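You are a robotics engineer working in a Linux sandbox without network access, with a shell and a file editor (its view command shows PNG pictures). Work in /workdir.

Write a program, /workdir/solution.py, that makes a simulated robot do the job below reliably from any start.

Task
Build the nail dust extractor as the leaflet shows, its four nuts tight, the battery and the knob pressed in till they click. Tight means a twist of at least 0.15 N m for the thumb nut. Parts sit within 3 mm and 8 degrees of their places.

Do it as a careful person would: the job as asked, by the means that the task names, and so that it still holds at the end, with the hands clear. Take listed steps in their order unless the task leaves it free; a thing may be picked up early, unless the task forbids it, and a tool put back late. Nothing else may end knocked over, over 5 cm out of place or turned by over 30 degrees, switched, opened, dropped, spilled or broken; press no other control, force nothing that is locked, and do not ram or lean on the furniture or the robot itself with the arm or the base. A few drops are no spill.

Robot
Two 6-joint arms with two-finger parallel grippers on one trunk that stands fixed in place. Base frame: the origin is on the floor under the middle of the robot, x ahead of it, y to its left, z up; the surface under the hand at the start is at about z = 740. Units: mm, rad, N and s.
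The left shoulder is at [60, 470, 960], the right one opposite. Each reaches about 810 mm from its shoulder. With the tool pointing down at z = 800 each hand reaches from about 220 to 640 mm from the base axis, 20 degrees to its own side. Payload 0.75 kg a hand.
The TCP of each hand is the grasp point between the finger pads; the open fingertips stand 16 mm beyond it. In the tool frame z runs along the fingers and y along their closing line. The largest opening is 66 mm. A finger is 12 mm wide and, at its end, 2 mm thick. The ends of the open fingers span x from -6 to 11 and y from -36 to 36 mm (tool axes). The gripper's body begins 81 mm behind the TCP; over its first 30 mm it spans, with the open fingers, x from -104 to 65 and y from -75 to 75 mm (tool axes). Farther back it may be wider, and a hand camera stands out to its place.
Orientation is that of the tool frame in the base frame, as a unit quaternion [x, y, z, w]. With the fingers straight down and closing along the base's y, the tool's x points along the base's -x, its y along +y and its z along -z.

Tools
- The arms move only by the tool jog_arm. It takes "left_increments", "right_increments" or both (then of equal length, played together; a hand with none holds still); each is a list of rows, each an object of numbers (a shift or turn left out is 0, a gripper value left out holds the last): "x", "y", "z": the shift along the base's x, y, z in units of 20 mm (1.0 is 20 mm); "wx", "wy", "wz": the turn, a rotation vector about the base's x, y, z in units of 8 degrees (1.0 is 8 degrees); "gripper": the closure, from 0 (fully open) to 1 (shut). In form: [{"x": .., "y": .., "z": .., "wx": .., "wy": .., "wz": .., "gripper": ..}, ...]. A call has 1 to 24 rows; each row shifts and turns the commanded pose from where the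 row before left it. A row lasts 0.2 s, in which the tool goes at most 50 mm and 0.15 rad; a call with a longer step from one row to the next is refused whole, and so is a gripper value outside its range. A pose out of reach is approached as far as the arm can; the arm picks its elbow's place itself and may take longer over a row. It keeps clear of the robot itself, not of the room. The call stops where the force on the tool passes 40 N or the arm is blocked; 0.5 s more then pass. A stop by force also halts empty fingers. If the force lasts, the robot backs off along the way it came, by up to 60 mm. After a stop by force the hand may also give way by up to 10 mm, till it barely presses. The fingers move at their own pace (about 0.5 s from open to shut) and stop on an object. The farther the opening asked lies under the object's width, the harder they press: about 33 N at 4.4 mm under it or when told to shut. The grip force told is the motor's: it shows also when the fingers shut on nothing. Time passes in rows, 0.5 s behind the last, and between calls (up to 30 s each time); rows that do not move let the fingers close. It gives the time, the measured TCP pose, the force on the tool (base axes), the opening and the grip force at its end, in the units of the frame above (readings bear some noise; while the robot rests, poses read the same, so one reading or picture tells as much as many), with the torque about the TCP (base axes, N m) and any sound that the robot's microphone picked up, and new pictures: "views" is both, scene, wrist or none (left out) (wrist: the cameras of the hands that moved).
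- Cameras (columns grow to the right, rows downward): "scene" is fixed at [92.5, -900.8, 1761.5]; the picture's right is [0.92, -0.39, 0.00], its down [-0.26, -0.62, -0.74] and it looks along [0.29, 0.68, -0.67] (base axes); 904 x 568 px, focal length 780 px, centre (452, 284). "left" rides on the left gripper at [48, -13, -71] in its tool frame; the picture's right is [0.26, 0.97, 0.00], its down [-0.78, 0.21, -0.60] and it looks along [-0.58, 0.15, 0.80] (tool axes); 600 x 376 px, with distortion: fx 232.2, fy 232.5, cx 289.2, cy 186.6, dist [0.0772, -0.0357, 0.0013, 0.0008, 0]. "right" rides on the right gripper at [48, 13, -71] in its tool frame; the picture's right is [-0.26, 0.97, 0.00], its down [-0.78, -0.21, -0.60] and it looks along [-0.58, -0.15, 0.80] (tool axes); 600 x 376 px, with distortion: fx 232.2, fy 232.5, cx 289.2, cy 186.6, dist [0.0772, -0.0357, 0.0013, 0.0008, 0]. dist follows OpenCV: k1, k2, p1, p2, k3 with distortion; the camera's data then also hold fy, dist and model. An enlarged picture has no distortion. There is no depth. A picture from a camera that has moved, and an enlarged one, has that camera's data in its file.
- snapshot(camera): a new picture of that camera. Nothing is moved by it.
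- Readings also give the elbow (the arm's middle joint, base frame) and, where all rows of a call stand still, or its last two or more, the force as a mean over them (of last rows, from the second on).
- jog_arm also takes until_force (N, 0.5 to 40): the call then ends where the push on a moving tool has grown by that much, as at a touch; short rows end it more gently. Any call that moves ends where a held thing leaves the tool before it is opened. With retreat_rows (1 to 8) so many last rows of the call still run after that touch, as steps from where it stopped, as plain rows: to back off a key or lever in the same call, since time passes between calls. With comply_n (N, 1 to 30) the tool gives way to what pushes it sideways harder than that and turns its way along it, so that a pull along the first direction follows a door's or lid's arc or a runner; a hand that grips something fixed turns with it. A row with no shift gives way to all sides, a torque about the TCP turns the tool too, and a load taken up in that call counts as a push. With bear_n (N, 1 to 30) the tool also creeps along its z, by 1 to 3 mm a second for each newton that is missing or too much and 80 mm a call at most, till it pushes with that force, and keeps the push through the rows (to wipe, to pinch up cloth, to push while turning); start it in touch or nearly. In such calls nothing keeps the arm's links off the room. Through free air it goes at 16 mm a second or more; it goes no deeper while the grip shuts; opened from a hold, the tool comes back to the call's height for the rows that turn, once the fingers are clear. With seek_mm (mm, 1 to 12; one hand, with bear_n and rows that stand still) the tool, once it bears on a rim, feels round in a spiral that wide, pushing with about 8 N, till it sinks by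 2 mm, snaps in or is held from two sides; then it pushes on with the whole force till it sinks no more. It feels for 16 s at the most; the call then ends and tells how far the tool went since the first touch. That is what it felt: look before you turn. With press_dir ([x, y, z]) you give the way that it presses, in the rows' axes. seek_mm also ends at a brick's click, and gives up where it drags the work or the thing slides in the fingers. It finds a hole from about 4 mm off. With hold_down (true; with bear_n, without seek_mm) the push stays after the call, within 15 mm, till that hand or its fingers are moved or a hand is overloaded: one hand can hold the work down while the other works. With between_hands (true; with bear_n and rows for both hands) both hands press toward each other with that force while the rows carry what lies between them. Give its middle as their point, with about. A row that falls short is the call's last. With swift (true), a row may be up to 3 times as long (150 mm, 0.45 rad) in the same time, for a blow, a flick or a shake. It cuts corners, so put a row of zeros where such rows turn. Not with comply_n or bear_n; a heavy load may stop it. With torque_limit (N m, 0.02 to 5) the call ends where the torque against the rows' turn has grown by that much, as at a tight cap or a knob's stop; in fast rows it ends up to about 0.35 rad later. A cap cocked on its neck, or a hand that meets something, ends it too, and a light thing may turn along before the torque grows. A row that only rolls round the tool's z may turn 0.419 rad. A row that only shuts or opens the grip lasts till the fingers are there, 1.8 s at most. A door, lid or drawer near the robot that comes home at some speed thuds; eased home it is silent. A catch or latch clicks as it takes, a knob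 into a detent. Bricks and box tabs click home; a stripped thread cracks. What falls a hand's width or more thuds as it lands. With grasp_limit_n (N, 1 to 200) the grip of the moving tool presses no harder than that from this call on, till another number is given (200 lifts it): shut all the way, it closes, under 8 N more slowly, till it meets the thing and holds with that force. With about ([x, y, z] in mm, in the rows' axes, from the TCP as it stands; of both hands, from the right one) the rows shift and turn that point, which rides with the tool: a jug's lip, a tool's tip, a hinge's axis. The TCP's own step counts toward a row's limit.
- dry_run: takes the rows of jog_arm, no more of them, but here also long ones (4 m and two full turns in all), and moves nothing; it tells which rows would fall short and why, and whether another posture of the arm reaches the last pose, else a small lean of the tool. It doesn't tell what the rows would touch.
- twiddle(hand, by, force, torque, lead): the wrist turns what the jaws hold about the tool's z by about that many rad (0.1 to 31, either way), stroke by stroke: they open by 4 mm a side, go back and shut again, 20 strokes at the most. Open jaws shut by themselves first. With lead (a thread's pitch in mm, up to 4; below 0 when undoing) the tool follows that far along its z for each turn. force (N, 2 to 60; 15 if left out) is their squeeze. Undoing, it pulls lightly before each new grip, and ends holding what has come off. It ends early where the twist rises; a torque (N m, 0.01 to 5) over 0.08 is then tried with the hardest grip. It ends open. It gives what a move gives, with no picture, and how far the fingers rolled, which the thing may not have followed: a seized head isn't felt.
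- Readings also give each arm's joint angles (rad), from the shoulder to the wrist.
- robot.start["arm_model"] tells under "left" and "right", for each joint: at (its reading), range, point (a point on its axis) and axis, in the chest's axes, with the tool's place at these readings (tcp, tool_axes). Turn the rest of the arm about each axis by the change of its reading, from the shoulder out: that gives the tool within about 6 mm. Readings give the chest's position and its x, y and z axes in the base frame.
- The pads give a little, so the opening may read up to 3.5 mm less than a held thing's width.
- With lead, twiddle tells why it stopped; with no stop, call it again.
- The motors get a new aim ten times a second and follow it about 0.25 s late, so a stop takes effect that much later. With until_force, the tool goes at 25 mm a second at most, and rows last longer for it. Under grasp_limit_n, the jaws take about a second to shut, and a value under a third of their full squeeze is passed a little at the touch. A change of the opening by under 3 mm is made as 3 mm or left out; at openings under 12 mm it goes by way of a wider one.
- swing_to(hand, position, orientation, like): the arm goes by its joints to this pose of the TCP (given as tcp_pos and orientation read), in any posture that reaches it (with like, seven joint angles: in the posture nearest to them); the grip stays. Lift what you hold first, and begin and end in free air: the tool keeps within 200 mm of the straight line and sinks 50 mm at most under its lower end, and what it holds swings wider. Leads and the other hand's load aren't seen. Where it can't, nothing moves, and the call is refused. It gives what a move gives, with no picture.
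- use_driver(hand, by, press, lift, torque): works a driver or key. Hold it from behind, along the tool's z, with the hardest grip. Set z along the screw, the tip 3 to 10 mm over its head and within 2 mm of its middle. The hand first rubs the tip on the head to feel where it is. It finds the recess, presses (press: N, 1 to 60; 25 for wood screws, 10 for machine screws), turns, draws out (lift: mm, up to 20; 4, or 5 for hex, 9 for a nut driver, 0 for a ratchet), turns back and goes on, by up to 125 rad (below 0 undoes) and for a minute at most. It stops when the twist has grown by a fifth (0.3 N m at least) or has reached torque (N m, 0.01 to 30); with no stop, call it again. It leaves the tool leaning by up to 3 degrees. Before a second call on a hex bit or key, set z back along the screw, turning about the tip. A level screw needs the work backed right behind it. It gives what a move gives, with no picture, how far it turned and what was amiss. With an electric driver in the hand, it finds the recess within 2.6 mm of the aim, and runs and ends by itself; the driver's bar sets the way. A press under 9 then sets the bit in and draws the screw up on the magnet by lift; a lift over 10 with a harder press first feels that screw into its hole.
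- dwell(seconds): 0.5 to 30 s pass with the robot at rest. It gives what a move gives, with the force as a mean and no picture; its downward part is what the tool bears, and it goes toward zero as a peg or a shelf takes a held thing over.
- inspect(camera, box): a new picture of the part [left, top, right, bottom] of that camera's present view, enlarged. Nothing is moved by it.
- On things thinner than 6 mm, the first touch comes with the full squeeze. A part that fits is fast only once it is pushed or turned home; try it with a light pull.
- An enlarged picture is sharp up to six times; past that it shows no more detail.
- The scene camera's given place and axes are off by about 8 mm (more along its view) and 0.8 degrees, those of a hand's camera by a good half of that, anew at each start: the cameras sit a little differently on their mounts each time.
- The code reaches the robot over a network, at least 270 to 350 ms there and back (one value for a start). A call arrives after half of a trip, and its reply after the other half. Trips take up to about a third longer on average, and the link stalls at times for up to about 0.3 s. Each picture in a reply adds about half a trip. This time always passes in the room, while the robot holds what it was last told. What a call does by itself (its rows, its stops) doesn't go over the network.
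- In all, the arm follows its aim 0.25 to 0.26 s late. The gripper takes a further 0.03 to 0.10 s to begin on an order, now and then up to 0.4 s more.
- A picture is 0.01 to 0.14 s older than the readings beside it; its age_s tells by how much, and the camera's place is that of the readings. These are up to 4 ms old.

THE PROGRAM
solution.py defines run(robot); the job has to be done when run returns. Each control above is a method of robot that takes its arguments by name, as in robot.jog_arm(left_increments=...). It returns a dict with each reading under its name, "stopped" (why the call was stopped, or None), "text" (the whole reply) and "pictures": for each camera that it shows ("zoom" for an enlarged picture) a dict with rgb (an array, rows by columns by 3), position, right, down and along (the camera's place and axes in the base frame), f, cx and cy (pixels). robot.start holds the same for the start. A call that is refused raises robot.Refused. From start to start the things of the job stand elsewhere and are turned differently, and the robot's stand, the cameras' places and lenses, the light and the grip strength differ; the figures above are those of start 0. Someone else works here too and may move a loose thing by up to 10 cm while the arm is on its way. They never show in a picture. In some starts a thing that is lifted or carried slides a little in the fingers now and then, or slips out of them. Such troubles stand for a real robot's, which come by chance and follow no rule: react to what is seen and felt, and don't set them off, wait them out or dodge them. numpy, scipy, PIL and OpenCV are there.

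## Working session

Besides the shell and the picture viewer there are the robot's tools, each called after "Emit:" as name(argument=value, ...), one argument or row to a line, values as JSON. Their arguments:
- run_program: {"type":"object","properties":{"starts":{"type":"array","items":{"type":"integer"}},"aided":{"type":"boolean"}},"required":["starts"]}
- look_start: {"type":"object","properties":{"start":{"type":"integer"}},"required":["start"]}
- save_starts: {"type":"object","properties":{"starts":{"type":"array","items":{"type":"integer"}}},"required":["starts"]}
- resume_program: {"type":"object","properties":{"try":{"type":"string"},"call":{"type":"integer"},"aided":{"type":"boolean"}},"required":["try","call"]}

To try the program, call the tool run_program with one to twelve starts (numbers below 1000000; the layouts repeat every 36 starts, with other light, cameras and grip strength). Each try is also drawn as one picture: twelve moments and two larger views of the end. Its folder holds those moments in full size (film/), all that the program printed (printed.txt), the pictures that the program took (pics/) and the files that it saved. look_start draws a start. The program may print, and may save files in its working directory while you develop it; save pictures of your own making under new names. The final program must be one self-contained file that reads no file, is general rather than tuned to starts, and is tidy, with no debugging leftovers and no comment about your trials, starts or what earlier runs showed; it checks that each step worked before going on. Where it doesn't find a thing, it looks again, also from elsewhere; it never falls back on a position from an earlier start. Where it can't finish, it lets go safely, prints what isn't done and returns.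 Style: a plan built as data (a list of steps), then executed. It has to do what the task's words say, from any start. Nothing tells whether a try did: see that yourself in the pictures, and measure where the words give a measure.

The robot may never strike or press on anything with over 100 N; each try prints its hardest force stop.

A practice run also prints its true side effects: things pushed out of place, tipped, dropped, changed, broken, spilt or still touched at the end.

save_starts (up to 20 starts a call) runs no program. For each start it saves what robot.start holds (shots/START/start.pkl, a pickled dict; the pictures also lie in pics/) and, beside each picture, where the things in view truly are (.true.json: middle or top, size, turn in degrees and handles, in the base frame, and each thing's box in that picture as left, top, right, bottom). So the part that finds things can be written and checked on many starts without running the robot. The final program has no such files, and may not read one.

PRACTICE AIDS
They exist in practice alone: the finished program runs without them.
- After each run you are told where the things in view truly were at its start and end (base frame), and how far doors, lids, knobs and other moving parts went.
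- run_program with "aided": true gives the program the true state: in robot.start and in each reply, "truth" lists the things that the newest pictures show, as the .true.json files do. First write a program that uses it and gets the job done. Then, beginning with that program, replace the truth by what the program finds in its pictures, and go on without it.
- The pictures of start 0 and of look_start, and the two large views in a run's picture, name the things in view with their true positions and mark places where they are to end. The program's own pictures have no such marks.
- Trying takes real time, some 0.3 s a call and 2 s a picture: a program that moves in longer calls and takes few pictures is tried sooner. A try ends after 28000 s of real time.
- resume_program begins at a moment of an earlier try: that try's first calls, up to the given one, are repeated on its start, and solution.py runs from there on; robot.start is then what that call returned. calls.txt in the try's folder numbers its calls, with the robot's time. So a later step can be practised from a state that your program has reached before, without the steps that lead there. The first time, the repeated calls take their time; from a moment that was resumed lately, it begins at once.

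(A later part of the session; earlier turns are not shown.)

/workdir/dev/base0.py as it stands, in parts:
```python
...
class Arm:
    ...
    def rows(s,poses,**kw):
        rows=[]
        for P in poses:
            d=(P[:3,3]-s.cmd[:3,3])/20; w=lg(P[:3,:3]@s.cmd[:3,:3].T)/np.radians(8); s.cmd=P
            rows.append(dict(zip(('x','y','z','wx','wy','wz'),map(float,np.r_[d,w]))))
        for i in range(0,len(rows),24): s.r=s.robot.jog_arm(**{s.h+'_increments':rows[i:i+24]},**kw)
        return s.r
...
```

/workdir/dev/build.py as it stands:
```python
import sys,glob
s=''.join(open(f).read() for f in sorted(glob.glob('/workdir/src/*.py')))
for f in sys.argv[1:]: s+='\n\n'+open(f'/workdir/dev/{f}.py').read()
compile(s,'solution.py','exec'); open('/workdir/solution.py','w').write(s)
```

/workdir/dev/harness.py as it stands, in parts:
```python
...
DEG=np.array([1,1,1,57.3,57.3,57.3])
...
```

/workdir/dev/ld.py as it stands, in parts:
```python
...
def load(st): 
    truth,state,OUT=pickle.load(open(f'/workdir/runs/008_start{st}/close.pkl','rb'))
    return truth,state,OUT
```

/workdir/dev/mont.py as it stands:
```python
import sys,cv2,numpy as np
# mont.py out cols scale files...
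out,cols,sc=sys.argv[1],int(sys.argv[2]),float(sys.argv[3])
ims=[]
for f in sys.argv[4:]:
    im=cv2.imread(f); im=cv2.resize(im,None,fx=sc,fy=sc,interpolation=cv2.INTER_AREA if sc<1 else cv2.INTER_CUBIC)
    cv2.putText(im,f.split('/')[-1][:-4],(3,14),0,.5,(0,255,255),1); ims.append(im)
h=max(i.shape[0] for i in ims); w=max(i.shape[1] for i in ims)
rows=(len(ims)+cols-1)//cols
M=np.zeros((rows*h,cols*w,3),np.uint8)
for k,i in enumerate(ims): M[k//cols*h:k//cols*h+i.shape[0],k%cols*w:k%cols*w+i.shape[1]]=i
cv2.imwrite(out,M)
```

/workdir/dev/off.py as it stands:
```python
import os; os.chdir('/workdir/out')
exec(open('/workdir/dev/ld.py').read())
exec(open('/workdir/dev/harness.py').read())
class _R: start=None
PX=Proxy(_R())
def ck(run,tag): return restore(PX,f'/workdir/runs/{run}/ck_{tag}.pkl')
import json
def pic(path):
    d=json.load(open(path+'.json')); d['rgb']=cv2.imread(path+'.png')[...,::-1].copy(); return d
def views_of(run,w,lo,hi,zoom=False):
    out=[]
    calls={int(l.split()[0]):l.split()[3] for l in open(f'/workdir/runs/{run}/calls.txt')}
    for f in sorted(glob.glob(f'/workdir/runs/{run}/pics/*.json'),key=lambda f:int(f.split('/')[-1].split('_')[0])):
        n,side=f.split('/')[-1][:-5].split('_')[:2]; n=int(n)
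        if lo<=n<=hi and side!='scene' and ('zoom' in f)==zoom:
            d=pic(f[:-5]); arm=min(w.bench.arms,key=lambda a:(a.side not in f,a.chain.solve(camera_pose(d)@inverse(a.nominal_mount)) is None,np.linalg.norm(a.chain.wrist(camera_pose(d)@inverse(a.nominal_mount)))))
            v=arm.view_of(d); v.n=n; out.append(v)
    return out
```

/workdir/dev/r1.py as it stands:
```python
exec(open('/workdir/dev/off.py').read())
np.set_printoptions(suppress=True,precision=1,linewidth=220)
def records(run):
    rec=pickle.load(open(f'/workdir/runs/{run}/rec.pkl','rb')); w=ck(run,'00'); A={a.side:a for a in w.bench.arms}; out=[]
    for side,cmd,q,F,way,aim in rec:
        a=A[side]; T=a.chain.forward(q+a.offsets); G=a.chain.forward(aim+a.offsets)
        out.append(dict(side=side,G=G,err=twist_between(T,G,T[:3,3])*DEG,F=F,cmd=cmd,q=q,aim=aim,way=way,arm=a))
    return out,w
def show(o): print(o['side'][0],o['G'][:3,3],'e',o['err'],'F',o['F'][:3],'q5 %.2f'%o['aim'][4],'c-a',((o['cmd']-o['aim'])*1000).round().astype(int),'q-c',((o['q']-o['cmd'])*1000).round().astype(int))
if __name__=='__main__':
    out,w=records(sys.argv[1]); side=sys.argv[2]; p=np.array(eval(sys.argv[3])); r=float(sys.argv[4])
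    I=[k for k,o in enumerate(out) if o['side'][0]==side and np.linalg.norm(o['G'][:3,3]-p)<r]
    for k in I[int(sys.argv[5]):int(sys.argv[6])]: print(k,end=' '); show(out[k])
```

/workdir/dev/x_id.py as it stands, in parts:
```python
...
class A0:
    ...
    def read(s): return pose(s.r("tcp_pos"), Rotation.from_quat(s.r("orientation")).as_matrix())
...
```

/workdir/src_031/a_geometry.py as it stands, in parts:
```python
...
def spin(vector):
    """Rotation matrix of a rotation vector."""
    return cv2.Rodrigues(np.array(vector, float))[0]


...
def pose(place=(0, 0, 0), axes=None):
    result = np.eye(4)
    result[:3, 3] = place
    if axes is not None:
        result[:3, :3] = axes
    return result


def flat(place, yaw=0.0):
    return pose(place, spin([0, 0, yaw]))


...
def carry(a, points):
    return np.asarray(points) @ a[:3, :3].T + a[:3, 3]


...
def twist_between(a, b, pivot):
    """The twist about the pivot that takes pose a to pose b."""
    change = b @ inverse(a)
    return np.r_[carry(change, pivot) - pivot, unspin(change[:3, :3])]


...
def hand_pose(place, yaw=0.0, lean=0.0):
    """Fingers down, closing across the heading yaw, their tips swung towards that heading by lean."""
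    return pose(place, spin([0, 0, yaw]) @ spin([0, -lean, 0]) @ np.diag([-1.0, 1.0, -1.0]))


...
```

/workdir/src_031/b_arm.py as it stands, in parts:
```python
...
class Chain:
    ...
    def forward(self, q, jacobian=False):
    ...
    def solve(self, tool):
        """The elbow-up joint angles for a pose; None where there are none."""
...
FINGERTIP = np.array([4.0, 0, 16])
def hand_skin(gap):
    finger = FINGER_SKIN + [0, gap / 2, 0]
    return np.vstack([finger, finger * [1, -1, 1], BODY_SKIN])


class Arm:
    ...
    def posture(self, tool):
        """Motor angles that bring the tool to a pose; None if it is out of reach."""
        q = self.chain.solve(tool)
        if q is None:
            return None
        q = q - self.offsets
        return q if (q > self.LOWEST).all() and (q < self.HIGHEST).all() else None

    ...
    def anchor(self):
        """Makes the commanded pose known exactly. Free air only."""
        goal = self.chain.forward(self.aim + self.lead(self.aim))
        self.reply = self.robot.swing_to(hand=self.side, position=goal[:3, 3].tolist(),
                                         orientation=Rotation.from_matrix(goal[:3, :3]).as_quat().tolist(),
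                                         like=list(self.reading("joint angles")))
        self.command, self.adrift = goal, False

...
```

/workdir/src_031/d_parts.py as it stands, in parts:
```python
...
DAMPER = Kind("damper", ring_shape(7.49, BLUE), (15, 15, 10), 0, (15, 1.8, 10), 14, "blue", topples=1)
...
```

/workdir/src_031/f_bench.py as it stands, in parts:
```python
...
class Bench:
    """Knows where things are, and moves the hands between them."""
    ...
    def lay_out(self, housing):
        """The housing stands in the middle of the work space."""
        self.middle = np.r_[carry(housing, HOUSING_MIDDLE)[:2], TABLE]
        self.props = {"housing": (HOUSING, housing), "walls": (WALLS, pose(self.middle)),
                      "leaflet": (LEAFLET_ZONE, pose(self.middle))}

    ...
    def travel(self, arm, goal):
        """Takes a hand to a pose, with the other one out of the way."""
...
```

```bash
cd /workdir && grep -v '  fit\|TEXT' runs/031_start17/log.txt | sed -n '1,/STEP 4/p' | grep "damper\|SEARCH\|TROUBLE" | cut -c1-150 | head -40; cat > dev/r5.py <<'EOF'
exec(open('/workdir/dev/off.py').read())
np.set_printoptions(suppress=True,precision=2,linewidth=220)
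w=ck('031_start2','00'); A={a.side:a for a in w.bench.arms}; near=[]
for f in sorted(glob.glob('/workdir/runs/03*/rec.pkl')):
    for k,(side,cmd,q,F,way,aim) in enumerate(pickle.load(open(f,'rb'))):
        a=A[side]
        if q is None: continue
        T,G=a.chain.forward(q),a.chain.forward(aim); e=np.linalg.norm((T-G)[:3,3]); W=carry(G,[0,0,-200])
        near.append((np.hypot(*W[:2]),np.hypot(*carry(G,hand_skin(66))[:,:2].T).min(),e))
        if e>24: print(f.split('/')[-2],k,side[0],'tcp',G[:3,3].round(),'wrist',W.round(),'err',(T-G)[:3,3].round(),'aim',aim,'F',F[:3].round())
near=np.array(near); print(near[np.argsort(near[:,1])[:25]].round().T)
EOF
python dev/r5.py | cut -c1-200 | tail -32
```

```text
 EX 204 [430.9 220.3 752. ] ['damper'] ('damper', array([430.7, 219.4, 748.4]), 'tilt 0')
 EX 208 [360.1 403.6 752. ] ['damper'] ('damper', array([360.4, 402.4, 748.3]), 'tilt 0')
 EX 212 [436.  508.6 752. ] ['damper'] ('damper', array([437.7, 511.5, 740.1]), 'tilt 0')
 EX 216 [306.6 157.2 752. ] ['damper'] ('damper', array([312. , 157.6, 748. ]), 'tilt 93')
STEP 0 the damper at 52, 52 call 233 real 526 cpu 79
 TAKE damper [430.7 219.4 748.4] tilt 0 left lean 0->0 cost 0.0  True call 233
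STEP 1 the damper at 52, -52 call 267 real 584 cpu 89
 TAKE damper [437.7 511.5 740.1] tilt 0 left lean 20->20 cost 1.1  True call 267
STEP 2 the damper at -52, 52 call 305 real 613 cpu 90
 TAKE damper [360.4 402.4 748.3] tilt 0 left lean 0->0 cost 0.1  True call 305
STEP 3 the damper at -52, -52 call 338 real 639 cpu 91
 TAKE damper [312.  157.6 748. ] tilt 93 left lean 40->27 cost 3.0  [287.    9.4 740. ] call 338
 TROUBLE the damper  call 357
 EX 360 [286.    9.7 748.7] ['damper'] None
 SEARCH 360 ['damper'] 150
 EX 378 [368.1 114.1 824. ] ['damper'] None
 SEARCH 378 ['damper'] 700
 EX 507 [468.6  73.2 764. ] ['damper'] ('damper', array([465.5,  88.2, 746.4]), 'tilt 3')
 EX 511 [366.2  70.8 764. ] ['damper'] ('damper', array([360.5,  89.2, 746.1]), 'tilt 0')
 SEARCH 511 ['damper'] 700
 EX 637 [358.9  82.2 803. ] ['damper'] None
 TROUBLE no hand can look at 360, 89 call 639
 TROUBLE no hand can look at 466, 90 call 641
 TROUBLE no such part is to be seen call 641
 SEARCH 644 ['damper'] 700
 TROUBLE no hand can look at 466, 89 call 769
 TROUBLE no hand can look at 361, 90 call 771
 SEARCH 771 ['damper'] 700
 TROUBLE no hand can look at 466, 88 call 902
 TROUBLE no such part is to be seen call 902
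 SEARCH 905 ['damper'] 700
 TROUBLE no hand can look at 466, 90 call 1010
 TROUBLE no hand can look at 360, 90 call 1012
 SEARCH 1012 ['damper'] 700
 TROUBLE no hand can look at 466, 89 call 1113
 TROUBLE no such part is to be seen call 1113
 SEARCH 1116 ['damper'] 700
 TROUBLE no hand can look at 466, 89 call 1214
 TROUBLE no hand can look at 361, 90 call 1216
 TROUBLE no hand can look at 466, -17 call 1218
031_start10 911 r tcp [ 270. -415.  764.] wrist [ 209. -298.  914.] err [-3. -0. 25.] aim [ 0.86  0.42  2.55 -1.04  0.79  2.87] F [-1. -0.  4.]
031_start10 912 r tcp [ 270. -415.  764.] wrist [ 209. -298.  914.] err [-3. -0. 25.] aim [ 0.86  0.42  2.55 -1.04  0.79  2.87] F [-1.  0.  5.]
031_start10 913 r tcp [ 270. -415.  764.] wrist [ 209. -298.  914.] err [-4. -0. 25.] aim [ 0.86  0.42  2.55 -1.04  0.79  2.87] F [ 1. -1.  2.]
031_start10 914 r tcp [ 270. -415.  764.] wrist [ 209. -298.  914.] err [-3.  0. 25.] aim [ 0.86  0.42  2.55 -1.04  0.79  2.87] F [-3. -2.  4.]
031_start10 915 r tcp [ 270. -415.  764.] wrist [ 209. -298.  914.] err [-3.  0. 25.] aim [ 0.86  0.42  2.55 -1.04  0.79  2.87] F [-3. -3.  3.]
031_start10 916 r tcp [ 270. -415.  764.] wrist [ 209. -298.  914.] err [-3. -0. 25.] aim [ 0.86  0.42  2.55 -1.04  0.79  2.87] F [-1. -0.  3.]
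031_start10 917 r tcp [ 268. -415.  829.] wrist [ 209. -299.  981.] err [ 1. -1. 30.] aim [ 0.86  0.12  2.57 -0.83  0.96  2.56] F [ 1. -1. -8.]
031_start10 918 r tcp [422. -13. 995.] wrist [ 372.  -32. 1187.] err [-8. -6. 39.] aim [ 0.95  0.71  0.74 -0.15  1.47  0.57] F [-12. -18.  -8.]
031_start12 1003 r tcp [ 724. -195.  864.] wrist [ 639. -308. 1005.] err [ 2. -1. 34.] aim [ 0.27  1.2   0.4   0.56  0.95 -0.89] F [-36. -10.   7.]
031_start12 1004 r tcp [ 701. -135.  876.] wrist [ 605. -248. 1011.] err [ 4.  1. 52.] aim [ 0.39  1.07  0.63  0.54  0.74 -0.49] F [24.  8. -2.]
031_start2 245 l tcp [489.  72. 976.] wrist [ 474.   91. 1175.] err [ 2. -2. 26.] aim [-0.74  0.88  0.47 -0.02  1.68  0.04] F [-15.  14.  -7.]
031_start4 563 r tcp [408.  81. 878.] wrist [ 387.   11. 1064.] err [ 5.  5. 24.] aim [ 0.97  0.97  0.65  0.12  1.16 -0.04] F [-5. -7. -4.]
[[149. 134. 157. 153. 157. 156. 159. 231. 157. 165. 166. 162. 159. 169. 169. 166. 168. 173. 175. 243. 230. 177. 174. 180. 180.]
 [ 96.  97. 100. 102. 104. 104. 107. 109. 110. 112. 115. 115. 116. 117. 118. 119. 119. 120. 121. 123. 128. 128. 129. 129. 129.]
 [  4.   3.   2.   3.   2.   3.   5.   1.   1.   6.   2.  20.   1.   2.   2.   2.   4.   4.   2.   3.   1.   2.  11.   3.   2.]]
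```

```bash
cd /workdir && ls runs/031_start17/pics | grep -v json | sed -n '/^2[0-9][0-9]_/p;/^3[0-9][0-9]_/p;/^4[0-2][0-9]_/p' | tr '\n' ' ' | cut -c1-1500; echo; ls runs/031_start17/f_03[3-7]*; python dev/r5.py | cut -c1-160 | awk '{print $1,$3}' | sort | uniq -c; python dev/r5.py | grep start10 | head -5 | cut -c1-200;  grep -n 'TAKE nut\|STEP 1[3-6]' runs/031_start10/log.txt | cut -c1-140
```

```text
201_zoom.png 203_zoom.png 205_zoom.png 208_zoom.png 212_zoom.png 214_zoom.png 218_zoom.png 221_zoom.png 223_zoom.png 225_zoom.png 227_zoom.png 229_zoom.png 231_zoom.png 234_zoom.png 236_zoom.png 238_zoom.png 242_zoom.png 245_zoom.png 247_zoom.png 249_zoom.png 251_zoom.png 253_zoom.png 255_zoom.png 258_zoom.png 261_zoom.png 263_zoom.png 265_zoom.png 267_zoom.png 269_zoom.png 272_zoom.png 274_zoom.png 276_zoom.png 279_zoom.png 289_zoom.png 291_zoom.png 292_left.png 308_zoom.png 312_zoom.png 316_zoom.png 325_zoom.png 329_zoom.png 330_left.png 347_zoom.png 351_zoom.png 355_zoom.png 365_zoom.png 368_zoom.png 369_left.png 382_zoom.png 386_zoom.png 390_zoom.png 409_zoom.png 411_left.png 413_left.png 415_left.png 417_left.png 419_left.png 421_left.png 423_left.png 426_left.png 428_zoom.png 

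runs/031_start17/f_0334.jpg
runs/031_start17/f_0338.jpg
runs/031_start17/f_0342.jpg
runs/031_start17/f_0360.jpg
runs/031_start17/f_0378.jpg
      8 031_start10 r
      2 031_start12 r
      1 031_start2 l
      1 031_start4 r
      1 [ 3.
      1 [ 97.
      1 [[149. 157.
031_start10 911 r tcp [ 270. -415.  764.] wrist [ 209. -298.  914.] err [-3. -0. 25.] aim [ 0.86  0.42  2.55 -1.04  0.79  2.87] F [-1. -0.  4.]
031_start10 912 r tcp [ 270. -415.  764.] wrist [ 209. -298.  914.] err [-3. -0. 25.] aim [ 0.86  0.42  2.55 -1.04  0.79  2.87] F [-1.  0.  5.]
031_start10 913 r tcp [ 270. -415.  764.] wrist [ 209. -298.  914.] err [-4. -0. 25.] aim [ 0.86  0.42  2.55 -1.04  0.79  2.87] F [ 1. -1.  2.]
031_start10 914 r tcp [ 270. -415.  764.] wrist [ 209. -298.  914.] err [-3.  0. 25.] aim [ 0.86  0.42  2.55 -1.04  0.79  2.87] F [-3. -2.  4.]
031_start10 915 r tcp [ 270. -415.  764.] wrist [ 209. -298.  914.] err [-3.  0. 25.] aim [ 0.86  0.42  2.55 -1.04  0.79  2.87] F [-3. -3.  3.]
665:STEP 13 the nut at 52, 52 call 858 real 1179 cpu 136
666: TAKE nut [302.3 -39.9 739. ] tilt 0 right lean 0->0 cost 0.1  True call 858
740:STEP 14 the nut at 52, -52 call 1022 real 1512 cpu 139
741: TAKE nut [ 291.1 -114.4  738.9] tilt 0 left lean 15->15 cost 0.8  True call 1022
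818:STEP 15 the nut at -52, 52 call 1211 real 1963 cpu 142
819: TAKE nut [ 299.8 -471.   738.3] tilt 0 right lean 20->20 cost 1.4  True call 1211
907:STEP 16 the nut at -52, -52 call 1423 real 2440 cpu 146
908: TAKE nut [ 272.7 -414.   737.7] tilt 0 right lean 40->40 cost 3.3  True call 1423
938: TAKE nut [ 272.7 -414.4  738.4] tilt 0 right lean 10->10 cost 3.7  [352.5  24.5 740. ] call 1448
995: TAKE nut [354.6  24.7 740.1] tilt 0 left lean 25->25 cost 1.7  True call 1477
```

```bash
cd /workdir && python dev/mont.py out/m.png 3 0.7 runs/031_start17/pics/{251,253}_zoom.png runs/031_start17/f_0342.jpg runs/031_start17/pics/409_zoom.png runs/031_start17/f_0360.jpg runs/031_start17/pics/{411,413,415,417}_left.png; sed -n '/STEP 3/,/SEARCH/p' runs/031_start17/log.txt | cut -c1-150 | head -30; sed -n '340,361p' runs/031_start17/calls.txt | cut -c1-150 | tr '\n' ';'
```

```text
STEP 3 the damper at -52, -52 call 338 real 639 cpu 91
 TAKE damper [312.  157.6 748. ] tilt 93 left lean 40->27 cost 3.0  [287.    9.4 740. ] call 338
   fit damper q0.85 102 [ 0.3 -0.5 -0.3 -0.   0.1 -0.4]
   gap 14.3 14.2
   TEXT 356 ['heard: thud']
 TROUBLE the damper  call 357
   fit damper q0.00 102 [ 0.3 -0.1  0.3  0.   0.  -0. ]
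   fit damper q0.00 102 [-0.2 -0.1 -0.2  0.  -0.   0. ]
   fit damper q0.00 102 [ 0.2  0.3  0.4 -0.   0.  -0. ]
   fit damper q0.00 102 [ 0.5  0.4  0.7 -0.   0.   0. ]
   fit damper q0.00 80 [-0.1 -0.  -0.1 -0.  -0.  -0. ]
   fit damper q0.00 80 [ 0.  -0.  -0.  -0.  -0.  -0.1]
   fit damper q0.00 80 [ 0.   0.   0.1  0.   0.  -0. ]
   fit damper q0.00 102 [ 0.5 -0.1  0.5  0.   0.1  0. ]
   fit damper q0.00 102 [-0.5  0.4 -0.2 -0.3 -0.3 -0.3]
   fit damper q0.00 102 [ 0.1  0.5  0.3 -0.3  0.1 -0.2]
   fit damper q0.00 102 [ 0.2  0.3  0.3 -0.2  0.2 -0.1]
   fit damper q0.00 102 [ 0.1  0.2  0.1 -0.2  0.1 -0.2]
   fit damper q0.00 102 [-0.1 -0.1 -0.2 -0.  -0.   0. ]
   fit damper q0.00 102 [-0.2  0.1 -0.1 -0.1 -0.   0.2]
   fit damper q0.00 102 [-0.  -0.  -0.   0.  -0.1 -0.1]
   fit damper q0.00 102 [ 0.2 -0.3  0.1  0.1  0.1 -0.3]
 EX 360 [286.    9.7 748.7] ['damper'] None
 SEARCH 360 ['damper'] 150
340 754.0 s jog_arm;341 756.8 s jog_arm;342 757.1 s inspect;343 759.0 s jog_arm;344 760.7 s jog_arm;345 762.0 s jog_arm;346 763.3 s jog_arm;347 764.6 s jog_arm;348 765.9 s jog_arm;349 768.1 s jog_arm;350 770.6 s jog_arm;351 776.4 s jog_arm;352 782.0 s jog_arm;353 784.5 s jog_arm;354 785.6 s jog_arm;355 786.7 s jog_arm;356 788.3 s jog_arm;357 790.6 s jog_arm;358 792.6 s jog_arm;359 793.7 s swing_to;360 794.1 s inspect;361 798.8 s jog_arm;
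```

View /workdir/out/m.png

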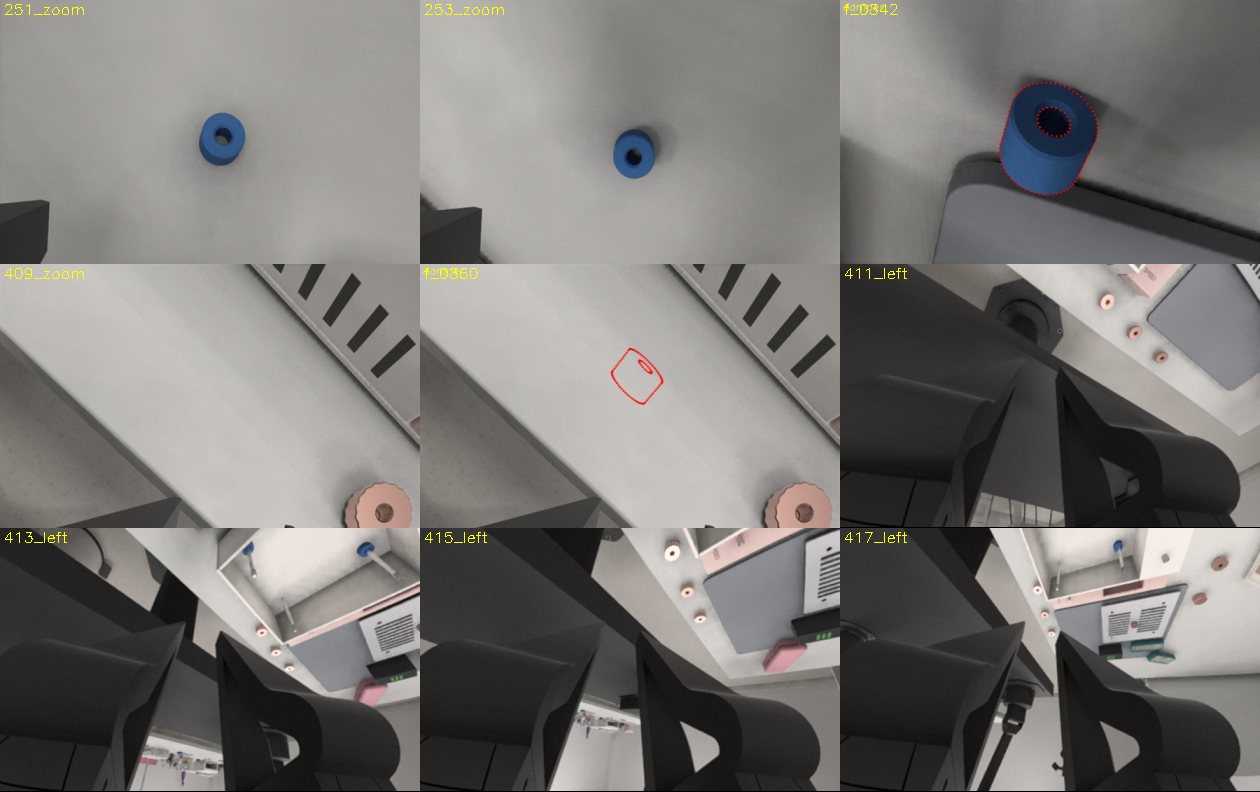

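```bash
cd /workdir && python - <<'EOF'
import sys; sys.argv=['x']
exec(open('/workdir/dev/r1.py').read().split("if __name__")[0])
out,w=records('031_start17')
I=[k for k,o in enumerate(out) if np.linalg.norm(o['G'][:3,3]-[287,9,750])<70]
for k in range(I[0]-9,I[0]+8): o=out[k]; print(k,end=' '); print(o['G'][:3,3],'z',o['G'][:3,2].round(2)*10,'tip',carry(o['G'],FINGERTIP),'e',o['err'],'F',o['F'][:3])
print(w.bench.middle, [ (t.pose[:3,3],t.pose[:3,2],t.middle) for t in w.bench.things if t.kind is DAMPER][-1])
EOF
ls runs/031_start17/film; grep -A14 'TAKE damper.*tilt [6-9]' runs/029_start7/log.txt | grep -v '  fit' | cut -c1-150
```

```text
182 [363.3  83.7 864.5] z [ -0.2   0.2 -10. ] tip [360.1  86.9 848.7] e [-0.9  1.4 -0.3  0.1  0.2  0.1] F [-0.2  2.1 -6.8]
183 [302.  157.3 799.9] z [ 6.4  0.2 -7.7] tip [309.2 157.5 785.1] e [-0.2 -0.4  1.2 -0.  -0.4 -0.4] F [-2.4  8.8  3.4]
184 [302.3 156.9 787.6] z [ 6.4  0.2 -7.7] tip [309.5 157.  772.8] e [-0.4  0.7  0.2  0.2  0.  -0.6] F [-2.9  6.9  4.6]
185 [302.3 156.9 773.6] z [ 6.4  0.2 -7.7] tip [309.5 157.  758.8] e [ 0.3  0.5  0.8 -0.4 -0.3  0.1] F [-2.1  7.7  6.3]
186 [302.3 156.9 768.6] z [ 6.4  0.2 -7.7] tip [309.5 157.  753.8] e [ 0.2  0.   0.1 -0.6 -0.3  0.1] F [-2.4  7.3  6.2]
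187 [302.3 156.9 764.6] z [ 6.4  0.2 -7.7] tip [309.5 157.  749.8] e [ 0.1  0.9 -0.3 -0.4 -0.3  0.4] F [-3.5  6.   4.5]
188 [302.3 156.9 761.6] z [ 6.4  0.2 -7.7] tip [309.5 157.  746.8] e [ 0.1  0.7 -0.2 -0.5 -0.4  0.2] F [-3.3  7.1  4.9]
189 [302.3 156.9 759.6] z [ 6.4  0.2 -7.7] tip [309.5 157.  744.8] e [-0.5 -0.8  0.5 -0.7 -0.1 -0.3] F [-2.4  8.4  5.6]
190 [302.3 156.9 799.6] z [ 6.4  0.2 -7.7] tip [309.5 157.  784.8] e [ 0.2 -2.5  1.1 -0.9 -0.2  0.2] F [ 2.4 -8.  -7.6]
191 [280.5   3.  797.6] z [ 3.2  3.1 -8.9] tip [288.2  10.5 785.1] e [ 1.2 -0.1  0.6  0.4  0.1  0.1] F [ 2.2 -4.5  3.8]
192 [280.5   3.  771.6] z [ 3.2  3.1 -8.9] tip [288.2  10.5 759.1] e [  1.2  -0.1 -22.3   0.2   0.    0.2] F [ 0.8 -1.2  3.9]
193 [280.5   3.  793.9] z [ 3.2  3.1 -8.9] tip [288.2  10.5 781.5] e [ 1.2 -0.2  0.4  0.2  0.   0.2] F [  3.6 -11.1   4. ]
194 [280.5   3.  833.9] z [ 3.2  3.1 -8.9] tip [288.2  10.5 821.5] e [-0.2  3.4 -0.3  0.2  0.4  0.1] F [-0.9  2.4 -6.3]
195 [232.4 -22.2 830.5] z [ 4.9  2.8 -8.3] tip [243.1 -16.  819.6] e [  1.1   0.4 -19.8  -0.   -0.2  -0.1] F [-1.6 10.8  1.6]
196 [228.9  23.1 982.7] z [  0.2   0.1 -10. ] tip [233.1  24.4 966.9] e [ 0.9 -0.6 -0.8  0.2 -0.1  0.1] F [  5.1 -15.    2.1]
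197 [339.8 137.5 951.6] z [-2.5 -1.5 -9.6] tip [339.2 137.1 935.2] e [ 0.7  1.5 -2.4 -0.1  0.5  0.2] F [ 11.6 -10.    1.7]
198 [303.1  21.7 962.7] z [-3.7 -2.7 -8.9] tip [300.1  19.5 946.6] e [-0.4 -2.   1.  -0.1  0.4  0. ] F [-10.8  13.9  -3. ]
[437.    9.4 740. ] (array([312. , 157.6, 748. ]), array([-1., -0., -0.]), array([307. , 157.4, 747.7]))
00_0s.png
01_83s.png
02_189s.png
03_379s.png
04_739s.png
05_1016s.png
06_1398s.png
07_1906s.png
08_2609s.png
09_3052s.png
10_3568s.png
11_4097s.png
 TAKE damper [581.3 187.2 747.7] tilt 92 left lean 15->17 cost 6.7  [307.4 -96.1 747.5] call 344
   gap 14.4 9.1
 TROUBLE the damper  call 368
--
 TAKE damper [307.3 -96.3 747.2] tilt 92 right lean 40->26 cost 2.9  [ 333.7 -200.9  748. ] call 372
   gap 14.0 9.0
 TROUBLE the damper  call 398
```

```bash
cd /workdir && cat > dev/x_dry.py <<'EOF'
def main(P):
    b=Bench(P); rng=np.random.default_rng(1); out=[]
    for arm in b.arms:
        arm.anchor()
    for arm in b.arms:
        sgn=1 if arm.side=='left' else -1
        b.lay_out(flat([900,0,740])); b.props={}
        b.travel(arm,hand_pose((400,sgn*250,900)))
        n=0
        while n<450:
            T=hand_pose(rng.uniform([215,-150,755],[360,600,900])*[1,sgn,1],rng.uniform(-2.2,2.2)-sgn*0.5,rng.uniform(-0.6,0.85))@pose(axes=spin([rng.normal(0,0.12),0,0]))
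            q=arm.posture(T)
            if q is None: continue
            n+=1; rows=[]; cur=arm.command; q0=arm.chain.solve(cur)
            for s in (0.33,0.66,1):
                t=arm.chain.forward(q0+(q-q0)*s); tw=twist_between(cur,t,cur[:3,3]); cur=t
                rows.append(dict(zip(("x","y","z","wx","wy","wz"),np.r_[tw[:3]/20,tw[3:]/np.radians(8)].tolist())))
            try: r=P._r.dry_run(**{arm.side+'_increments':rows})['text']
            except P.Refused as e: r='REF '+str(e)
            out.append((arm.side,q,T,r))
    pickle.dump(out,open('dry.pkl','wb'))
EOF
python dev/build.py harness x_dry
```

```text
(no output)
```

Emit:
run_program(
  starts=[17],
)

```text
start 17: the program ran to its end; ended at 360 s after 906 calls; force stops 0; side effects: none; picture: runs/032_start17/film.png
truly, at the start (base frame, mm): extractor housing middle [429.0, 7.0, 784.0], turned -90.0 degrees; fan damper middle [423.0, 217.0, 753.0], turned 70.0 degrees; frame spacer middle [279.0, 441.0, 745.0], turned -119.0 degrees; fan damper middle [353.0, 400.0, 753.0], turned 161.0 degrees; frame spacer middle [286.0, 285.0, 745.0], turned 83.0 degrees; fan damper middle [430.0, 509.0, 745.0], turned 3.0 degrees; frame spacer middle [380.0, 209.0, 753.0], turned -123.0 degrees; fan damper middle [300.0, 155.0, 747.0], turned 91.0 degrees; frame spacer middle [525.0, 472.0, 745.0], turned 47.0 degrees; extractor fan middle [502.0, 357.0, 760.0], turned -90.0 degrees; filter frame middle [538.0, 208.0, 759.0], turned 17.0 degrees; filter cassette middle [546.0, -339.0, 758.0], turned -90.0 degrees; filter cassette middle [601.0, -425.0, 757.0], turned 52.0 degrees; extractor grille middle [502.0, -223.0, 763.0], turned -90.0 degrees; wrist rest middle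 [389.0, -469.0, 760.0], turned 74.0 degrees; thumb nut middle [281.0, -141.0, 747.0], turned 110.0 degrees
truly, at the end (base frame, mm): extractor housing middle [429.0, 7.0, 784.0], turned -90.0 degrees; fan damper middle [423.0, 217.0, 753.0], turned 70.0 degrees; frame spacer middle [279.0, 441.0, 745.0], turned -119.0 degrees; fan damper middle [353.0, 400.0, 753.0], turned 161.0 degrees; frame spacer middle [286.0, 285.0, 745.0], turned 83.0 degrees; fan damper middle [430.0, 509.0, 745.0], turned 3.0 degrees; frame spacer middle [380.0, 209.0, 753.0], turned -123.0 degrees; fan damper middle [300.0, 155.0, 747.0], turned 91.0 degrees; frame spacer middle [525.0, 472.0, 745.0], turned 47.0 degrees; extractor fan middle [502.0, 357.0, 760.0], turned -90.0 degrees; filter frame middle [538.0, 208.0, 759.0], turned 17.0 degrees; filter cassette middle [546.0, -339.0, 758.0], turned -90.0 degrees; filter cassette middle [601.0, -425.0, 757.0], turned 52.0 degrees; extractor grille middle [502.0, -223.0, 763.0], turned -90.0 degrees; wrist rest middle [389.0, -469.0, 760.0], turned 74.0 degrees; thumb nut middle [281.0, -141.0, 747.0], turned 110.0 degrees
```

```bash
cd /workdir && cat > dev/d1.py <<'EOF'
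exec(open('/workdir/dev/off.py').read())
import re,collections
np.set_printoptions(suppress=True,precision=2,linewidth=220)
D=pickle.load(open('/workdir/runs/032_start17/dry.pkl','rb'))
if __name__=='__main__':
  C=collections.Counter(re.sub(r'-?[\d.]+','#',d[3])[:330] for d in D)
  for k,n in C.most_common(7): print(n,k.replace('\n',' | '))
  print([d[3] for d in D if 'itself' in d[3]][:2])
EOF
python dev/d1.py
```

```text
839 every row is in reach
29 left hand would fall short: row # (row #: the arm would meet the robot's body; short by # mm and # rad; no clear posture reaches the last pose from here; it does with the tool turned by [#, #, #] rad about the base axes)
23 right hand would fall short: row # (row #: the arm would meet the robot's body; short by # mm and # rad; no clear posture reaches the last pose from here; it does with the tool turned by [#, #, #] rad about the base axes)
6 right hand would fall short: row # (row #: the arm would meet the robot's body; short by # mm and # rad; no clear posture reaches the last pose from here)
2 left hand would fall short: row # (row #: the arm would meet the robot's body; short by # mm and # rad; no clear posture reaches the last pose from here)
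1 left hand would fall short: row # (row #: the arm would meet the robot's body; short by # mm and # rad; another posture of the arm reaches the last pose)
[]
```

View /workdir/runs/031_start17/film/04_739s.png

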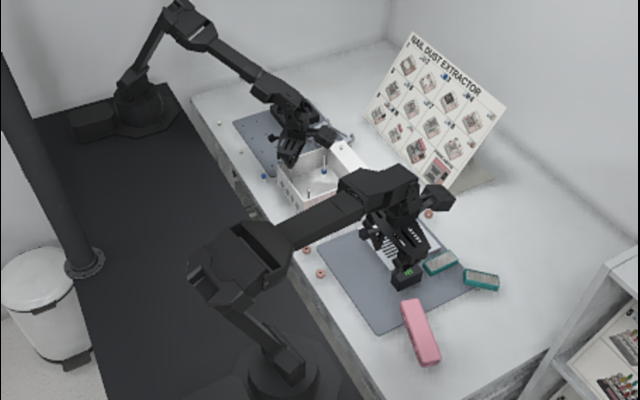

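```bash
cd /workdir && cat > dev/d2.py <<'EOF'
exec(open('/workdir/dev/d1.py').read().split('if __name__')[0])
S=hand_skin(66); bad=np.array(['short' in d[3] for d in D]); P=np.array([carry(d[2],S) for d in D])
res=[]
for X in range(150,250,5):
  for Z in range(790,900,5):
    d=np.maximum(P[...,0]-X,P[...,2]-Z).min(1); res.append((((d<0)!=bad).sum(),((d<0)&~bad).sum(),((d>=0)&bad).sum(),X,Z))
print(sorted(res)[:8]); print(sorted(r for r in res if r[2]==0)[:5]); print(sorted(r for r in res if r[2]<=3)[:5])
X,Z=sorted(res)[0][3:]
d=np.maximum(P[...,0]-X,P[...,2]-Z); 
for i in np.flatnonzero(bad&(d.min(1)>0)): print(D[i][0],D[i][2][:3,3].round(),D[i][1],d[i].min().round(),S[d[i].argmin()].round(),P[i,d[i].argmin()].round(),re.findall(r'by [\d.]+ mm',D[i][3]))
w=ck('031_start17','00'); a=w.bench.arms[0]
for f,k,side in (('031_start17',192,0),('031_start17',195,0),('031_start10',912,1),('031_start9',-1,0)):
    r=pickle.load(open(f'/workdir/runs/{f}/rec.pkl','rb'))[k]; a=w.bench.arms[side]
    for q in (r[2],r[5]): p=carry(a.chain.forward(q),S); print(f,np.maximum(p[:,0]-X,p[:,2]-Z).min().round(),end=' ')
    print()
EOF
python dev/d2.py
```

```text
[(np.int64(10), np.int64(4), np.int64(6), 180, 825), (np.int64(10), np.int64(7), np.int64(3), 180, 830), (np.int64(13), np.int64(1), np.int64(12), 180, 820), (np.int64(13), np.int64(4), np.int64(9), 175, 830), (np.int64(13), np.int64(9), np.int64(4), 185, 820), (np.int64(14), np.int64(8), np.int64(6), 175, 835), (np.int64(16), np.int64(13), np.int64(3), 190, 815), (np.int64(17), np.int64(1), np.int64(16), 175, 825)]
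[(np.int64(37), np.int64(37), np.int64(0), 175, 860), (np.int64(44), np.int64(44), np.int64(0), 175, 865), (np.int64(51), np.int64(51), np.int64(0), 180, 855), (np.int64(57), np.int64(57), np.int64(0), 175, 870), (np.int64(57), np.int64(57), np.int64(0), 185, 850)]
[(np.int64(10), np.int64(7), np.int64(3), 180, 830), (np.int64(16), np.int64(13), np.int64(3), 190, 815), (np.int64(17), np.int64(14), np.int64(3), 180, 835), (np.int64(19), np.int64(16), np.int64(3), 190, 820), (np.int64(19), np.int64(17), np.int64(2), 180, 840)]
left [261.   6. 826.] [-1.37  0.51  1.92  1.42  0.55 -2.01] 2.0 [ 55. -24. -59.] [180.  29. 827.] ['by 6.0 mm']
left [245. 452. 759.] [ 0.21  0.23  2.66 -0.67  0.48  2.56] 3.0 [ 30. -76. -81.] [179. 516. 828.] ['by 5.0 mm']
right [ 281. -136.  814.] [ 1.35  0.44  2.17 -1.34  0.83  2.32] 0.0 [ 67.  24. -72.] [ 180. -123.  810.] ['by 5.0 mm']
right [ 245. -531.  775.] [ 0.01  0.1   2.75 -0.97  0.39 -0.72] 1.0 [-24.  59. -60.] [ 181. -494.  823.] ['by 9.0 mm']
right [ 222. -473.  842.] [-0.52 -0.19  2.71  0.53  0.88 -2.45] 6.0 [12. 39.  5.] [ 184. -481.  831.] ['by 9.0 mm']
right [ 233. -448.  841.] [ 0.67 -0.23  2.77 -0.69  0.79  2.18] 12.0 [ 14. -41.  -2.] [ 192. -460.  837.] ['by 10.0 mm']
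031_start17 -4.0 031_start17 -13.0 
031_start17 23.0 031_start17 10.0 
031_start10 5.0 031_start10 -13.0 
031_start9 5.0 031_start9 1.0 
```

```bash
cd /workdir && cat > dev/r6.py <<'EOF'
exec(open('/workdir/dev/off.py').read())
np.set_printoptions(suppress=True,precision=1,linewidth=220)
run=sys.argv[1]; rec=pickle.load(open(f'/workdir/runs/{run}/rec.pkl','rb')); w=ck(run,'00'); A={a.side:a for a in w.bench.arms}; n=0
for k,(side,cmd,q,F,way,aim) in enumerate(rec):
    if q is None or side[0]!=sys.argv[2]: continue
    a=A[side]; T=a.chain.forward(q+a.offsets); G=a.chain.forward(aim+a.offsets); tip=carry(G,FINGERTIP)
    if np.linalg.norm(tip-eval(sys.argv[3]))<float(sys.argv[4]):
        n+=1
        if int(sys.argv[5])<=n<int(sys.argv[6]): print(k,tip,'e',twist_between(T,G,tip)*DEG,'F',F[:3],'q',(aim*100).round().astype(int),'c-a',((cmd-aim)*1000).round().astype(int),'q-c',((q-cmd)*1000).round().astype(int))
EOF
python dev/r6.py 031_start12 l "[545,12,830]" 22 0 12;  grep -h STROKE runs/031_start*/log.txt | awk '{print $3,$5,$7}' | sort -k3 -n | tail -14 | tr '\n' ';'; echo; for s in 2 11; do grep -A12 'STROKE.*lean [23]' runs/031_start$s/log.txt | grep 'turn\|STROKE' | cut -c1-120 | head -5; done; grep -v '  fit\|TEXT' runs/031_start6/log.txt | sed -n '/STEP 14/,/STEP 15/p' | grep -v sighted | tail -22 | cut -c1-170
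```

```text
153 [536.1   8.8 848.5] e [ 1.2 -1.4  1.8 -0.4 -0.4 -0.5] F [-2.1  3.1  2.1] q [-76  96  75   0 102   1] c-a [-2 -9  2  2 -1 -3] q-c [ 1 11 -2  2 10 -8]
154 [536.1   8.8 843.5] e [-0.8  0.4 -2.3 -0.2  0.3 -0.2] F [ 3.5 -1.9  4. ] q [-76  96  75   0 100   1] c-a [ -2 -11   2   1  -8   5] q-c [  0  13 -13   7  16 -13]
155 [536.1   8.8 839.5] e [-0.5  0.2 -1.9 -0.2  0.3 -0.3] F [ 2.2 -1.3  3.2] q [-76  96  76   0  99   1] c-a [-2 -9  2  1 -7  8] q-c [  0   9  -7   8  11 -17]
156 [536.1   8.8 836.5] e [ 0.2 -0.7 -0.3 -0.5  0.1 -0.1] F [ 1.5 -0.2  3.9] q [-76  97  77   0  99   1] c-a [-2 -8  2  0 -6 10] q-c [  0  10 -10  10  17 -16]
157 [536.1   8.8 834.5] e [ 0.8  0.7  0.1 -0.3  0.2  0.4] F [ 2.3 -2.9  3.1] q [-76  97  77   0  98   1] c-a [-2 -8  2  0 -8 11] q-c [-1 10 -6  6 12 -8]
158 [536.1   8.8 834.5] e [ 0.9  0.6  0.6 -0.4  0.1  0.3] F [ 2.  -2.3  3.4] q [-76  97  77   0  98   1] c-a [-2 -8  2  4 -8  6] q-c [-1 10 -5  2 11 -4]
159 [536.1   8.8 834.5] e [ 0.4 -0.   1.  -0.5  0.2  0.3] F [-1.2  2.2  2.7] q [-76  97  77   0  98   1] c-a [-2 -8  2  8 -8  2] q-c [ 0 10 -4 -1 11  1]
160 [536.1   8.8 832. ] e [-0.   0.3  0.7 -0.4  0.4  0.4] F [ 5.  -4.3  4.1] q [-76  97  77   0  97   1] c-a [-2 -8  2  7 -8  2] q-c [-1  9 -2  1  7  2]
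161 [536.1   8.8 829.5] e [-0.4  0.5 -1.4 -0.3  0.5  0.4] F [ 2.6 -3.   4.1] q [-76  97  78   0  97   1] c-a [-2 -8  2  7 -8  2] q-c [-1  8 -6  2 10  1]
162 [536.1   8.8 827. ] e [-0.6  0.5 -1.4 -0.4  0.4  0.4] F [-0.2  0.1  3.1] q [-76  98  78   0  96   1] c-a [-2 -8  2  7 -8  2] q-c [  0  10 -12   1  15   2]
163 [536.1   8.8 824.5] e [-0.5  0.3 -1.  -0.4  0.4  0.4] F [ 2.3 -1.2  3.9] q [-76  98  78   0  96   1] c-a [-2 -8  2  7 -8  3] q-c [ 0 10 -9  1 13  2]
23 5 590;23 10 595;23 15 596;21 20 607;19 20 615;19 20 617;19 20 617;19 25 621;17 30 635;15 25 642;15 30 648;17 40 654;15 35 661;13 30 663;
 STROKE left 15 lean 30 D 648
   turn 1242 (14, False) z107.2 tw [-5] maxerr [0.1 3.1 6.1] end [-0.1 -3.1  6.1]
   turn 1247 (14, False) z107.0 tw [1] maxerr [0.3 2.9 3.2] end [-0.3 -2.9  3.2]
   turn 1252 (14, False) z106.7 tw [6] maxerr [0.2 0.8 1.8] end [-0.2 -0.8  1.8]
   turn 1257 (14, False) z106.5 tw [8] maxerr [0.1 1.6 2.3] end [-0.1 -1.6  2.3]
   turn 1131 (18, False) z106.9 tw [3] maxerr [0.3 0.4 6.9] end [0.3 0.4 6.9]
   turn 1137 (18, False) z106.6 tw [5] maxerr [0.  1.2 6.9] end [0.  1.2 6.9]
   turn 1143 (18, False) z106.3 tw [7] maxerr [1.4 1.5 0. ] end [-1.4  1.5 -0. ]
   turn 1150 (18, False) z105.9 tw [0] maxerr [1.  1.  2.3] end [-1.   1.  -2.3]
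   turn 1156 (18, False) z105.6 tw [-2] maxerr [0.9 1.1 1.9] end [-0.9  1.1  1.9]
   turn 1162 (18, False) z105.3 tw [3] maxerr [1.2 0.5 5.2] end [1.2 0.5 5.2]
 TROUBLE it isn't between the fingers call 1166
 RECOVER call 1166
   MOVE_HOUSING q0.72 [-1.4 -1.2  0.1  0.   0.  -0.4]
 STROKE right 19 lean 20 D 615
   turn 1180 (18, False) z105.1 tw [1] maxerr [1.2 0.1 6.4] end [ 1.2 -0.1  6.4]
   turn 1186 (18, False) z104.8 tw [0] maxerr [0.4 0.5 5.5] end [0.4 0.5 5.5]
   turn 1191 (18, False) z104.5 tw [5] maxerr [0.7 0.8 1.1] end [0.7 0.8 1.1]
   turn 1198 (18, False) z104.2 tw [4] maxerr [2.2 0.9 2.2] end [-2.2  0.9 -2.2]
   turn 1213 (18, np.False_) z103.6 tw [-2, 0, -2, -5, -5, -4, 3, -1, 2] maxerr [1.1 0.9 6.1] end [-1.1  0.8  5.8]
   turn 1228 (18, np.False_) z103.5 tw [-2, -3, -5, -5, 0, -4, -7, -7, -1] maxerr [0.6 1.2 2.3] end [-0.6  1.2  2. ]
   turn 1243 (18, np.False_) z103.2 tw [-4, -3, -5, -4, -3, 0, 4, 6, 16] maxerr [1.9 0.7 3.3] end [-1.9  0.7 -2.9]
   turn 1253 (8, np.True_) z103.1 tw [13, 16, 22, 28] maxerr [0.2 1.3 2.7] end [-0.1  0.9  2.4]
   turn 1260 (4, np.True_) z102.8 tw [-2, 33] maxerr [0.4 1.4 2. ] end [-0.1  1.4  1.9]
   MOVE_HOUSING q0.72 [-1.4 -1.   0.2  0.  -0.  -0.4]
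CK 15 call 1263 t 2433.4
STEP 15 the nut at -52, 52 call 1263 real 2197 cpu 136
```

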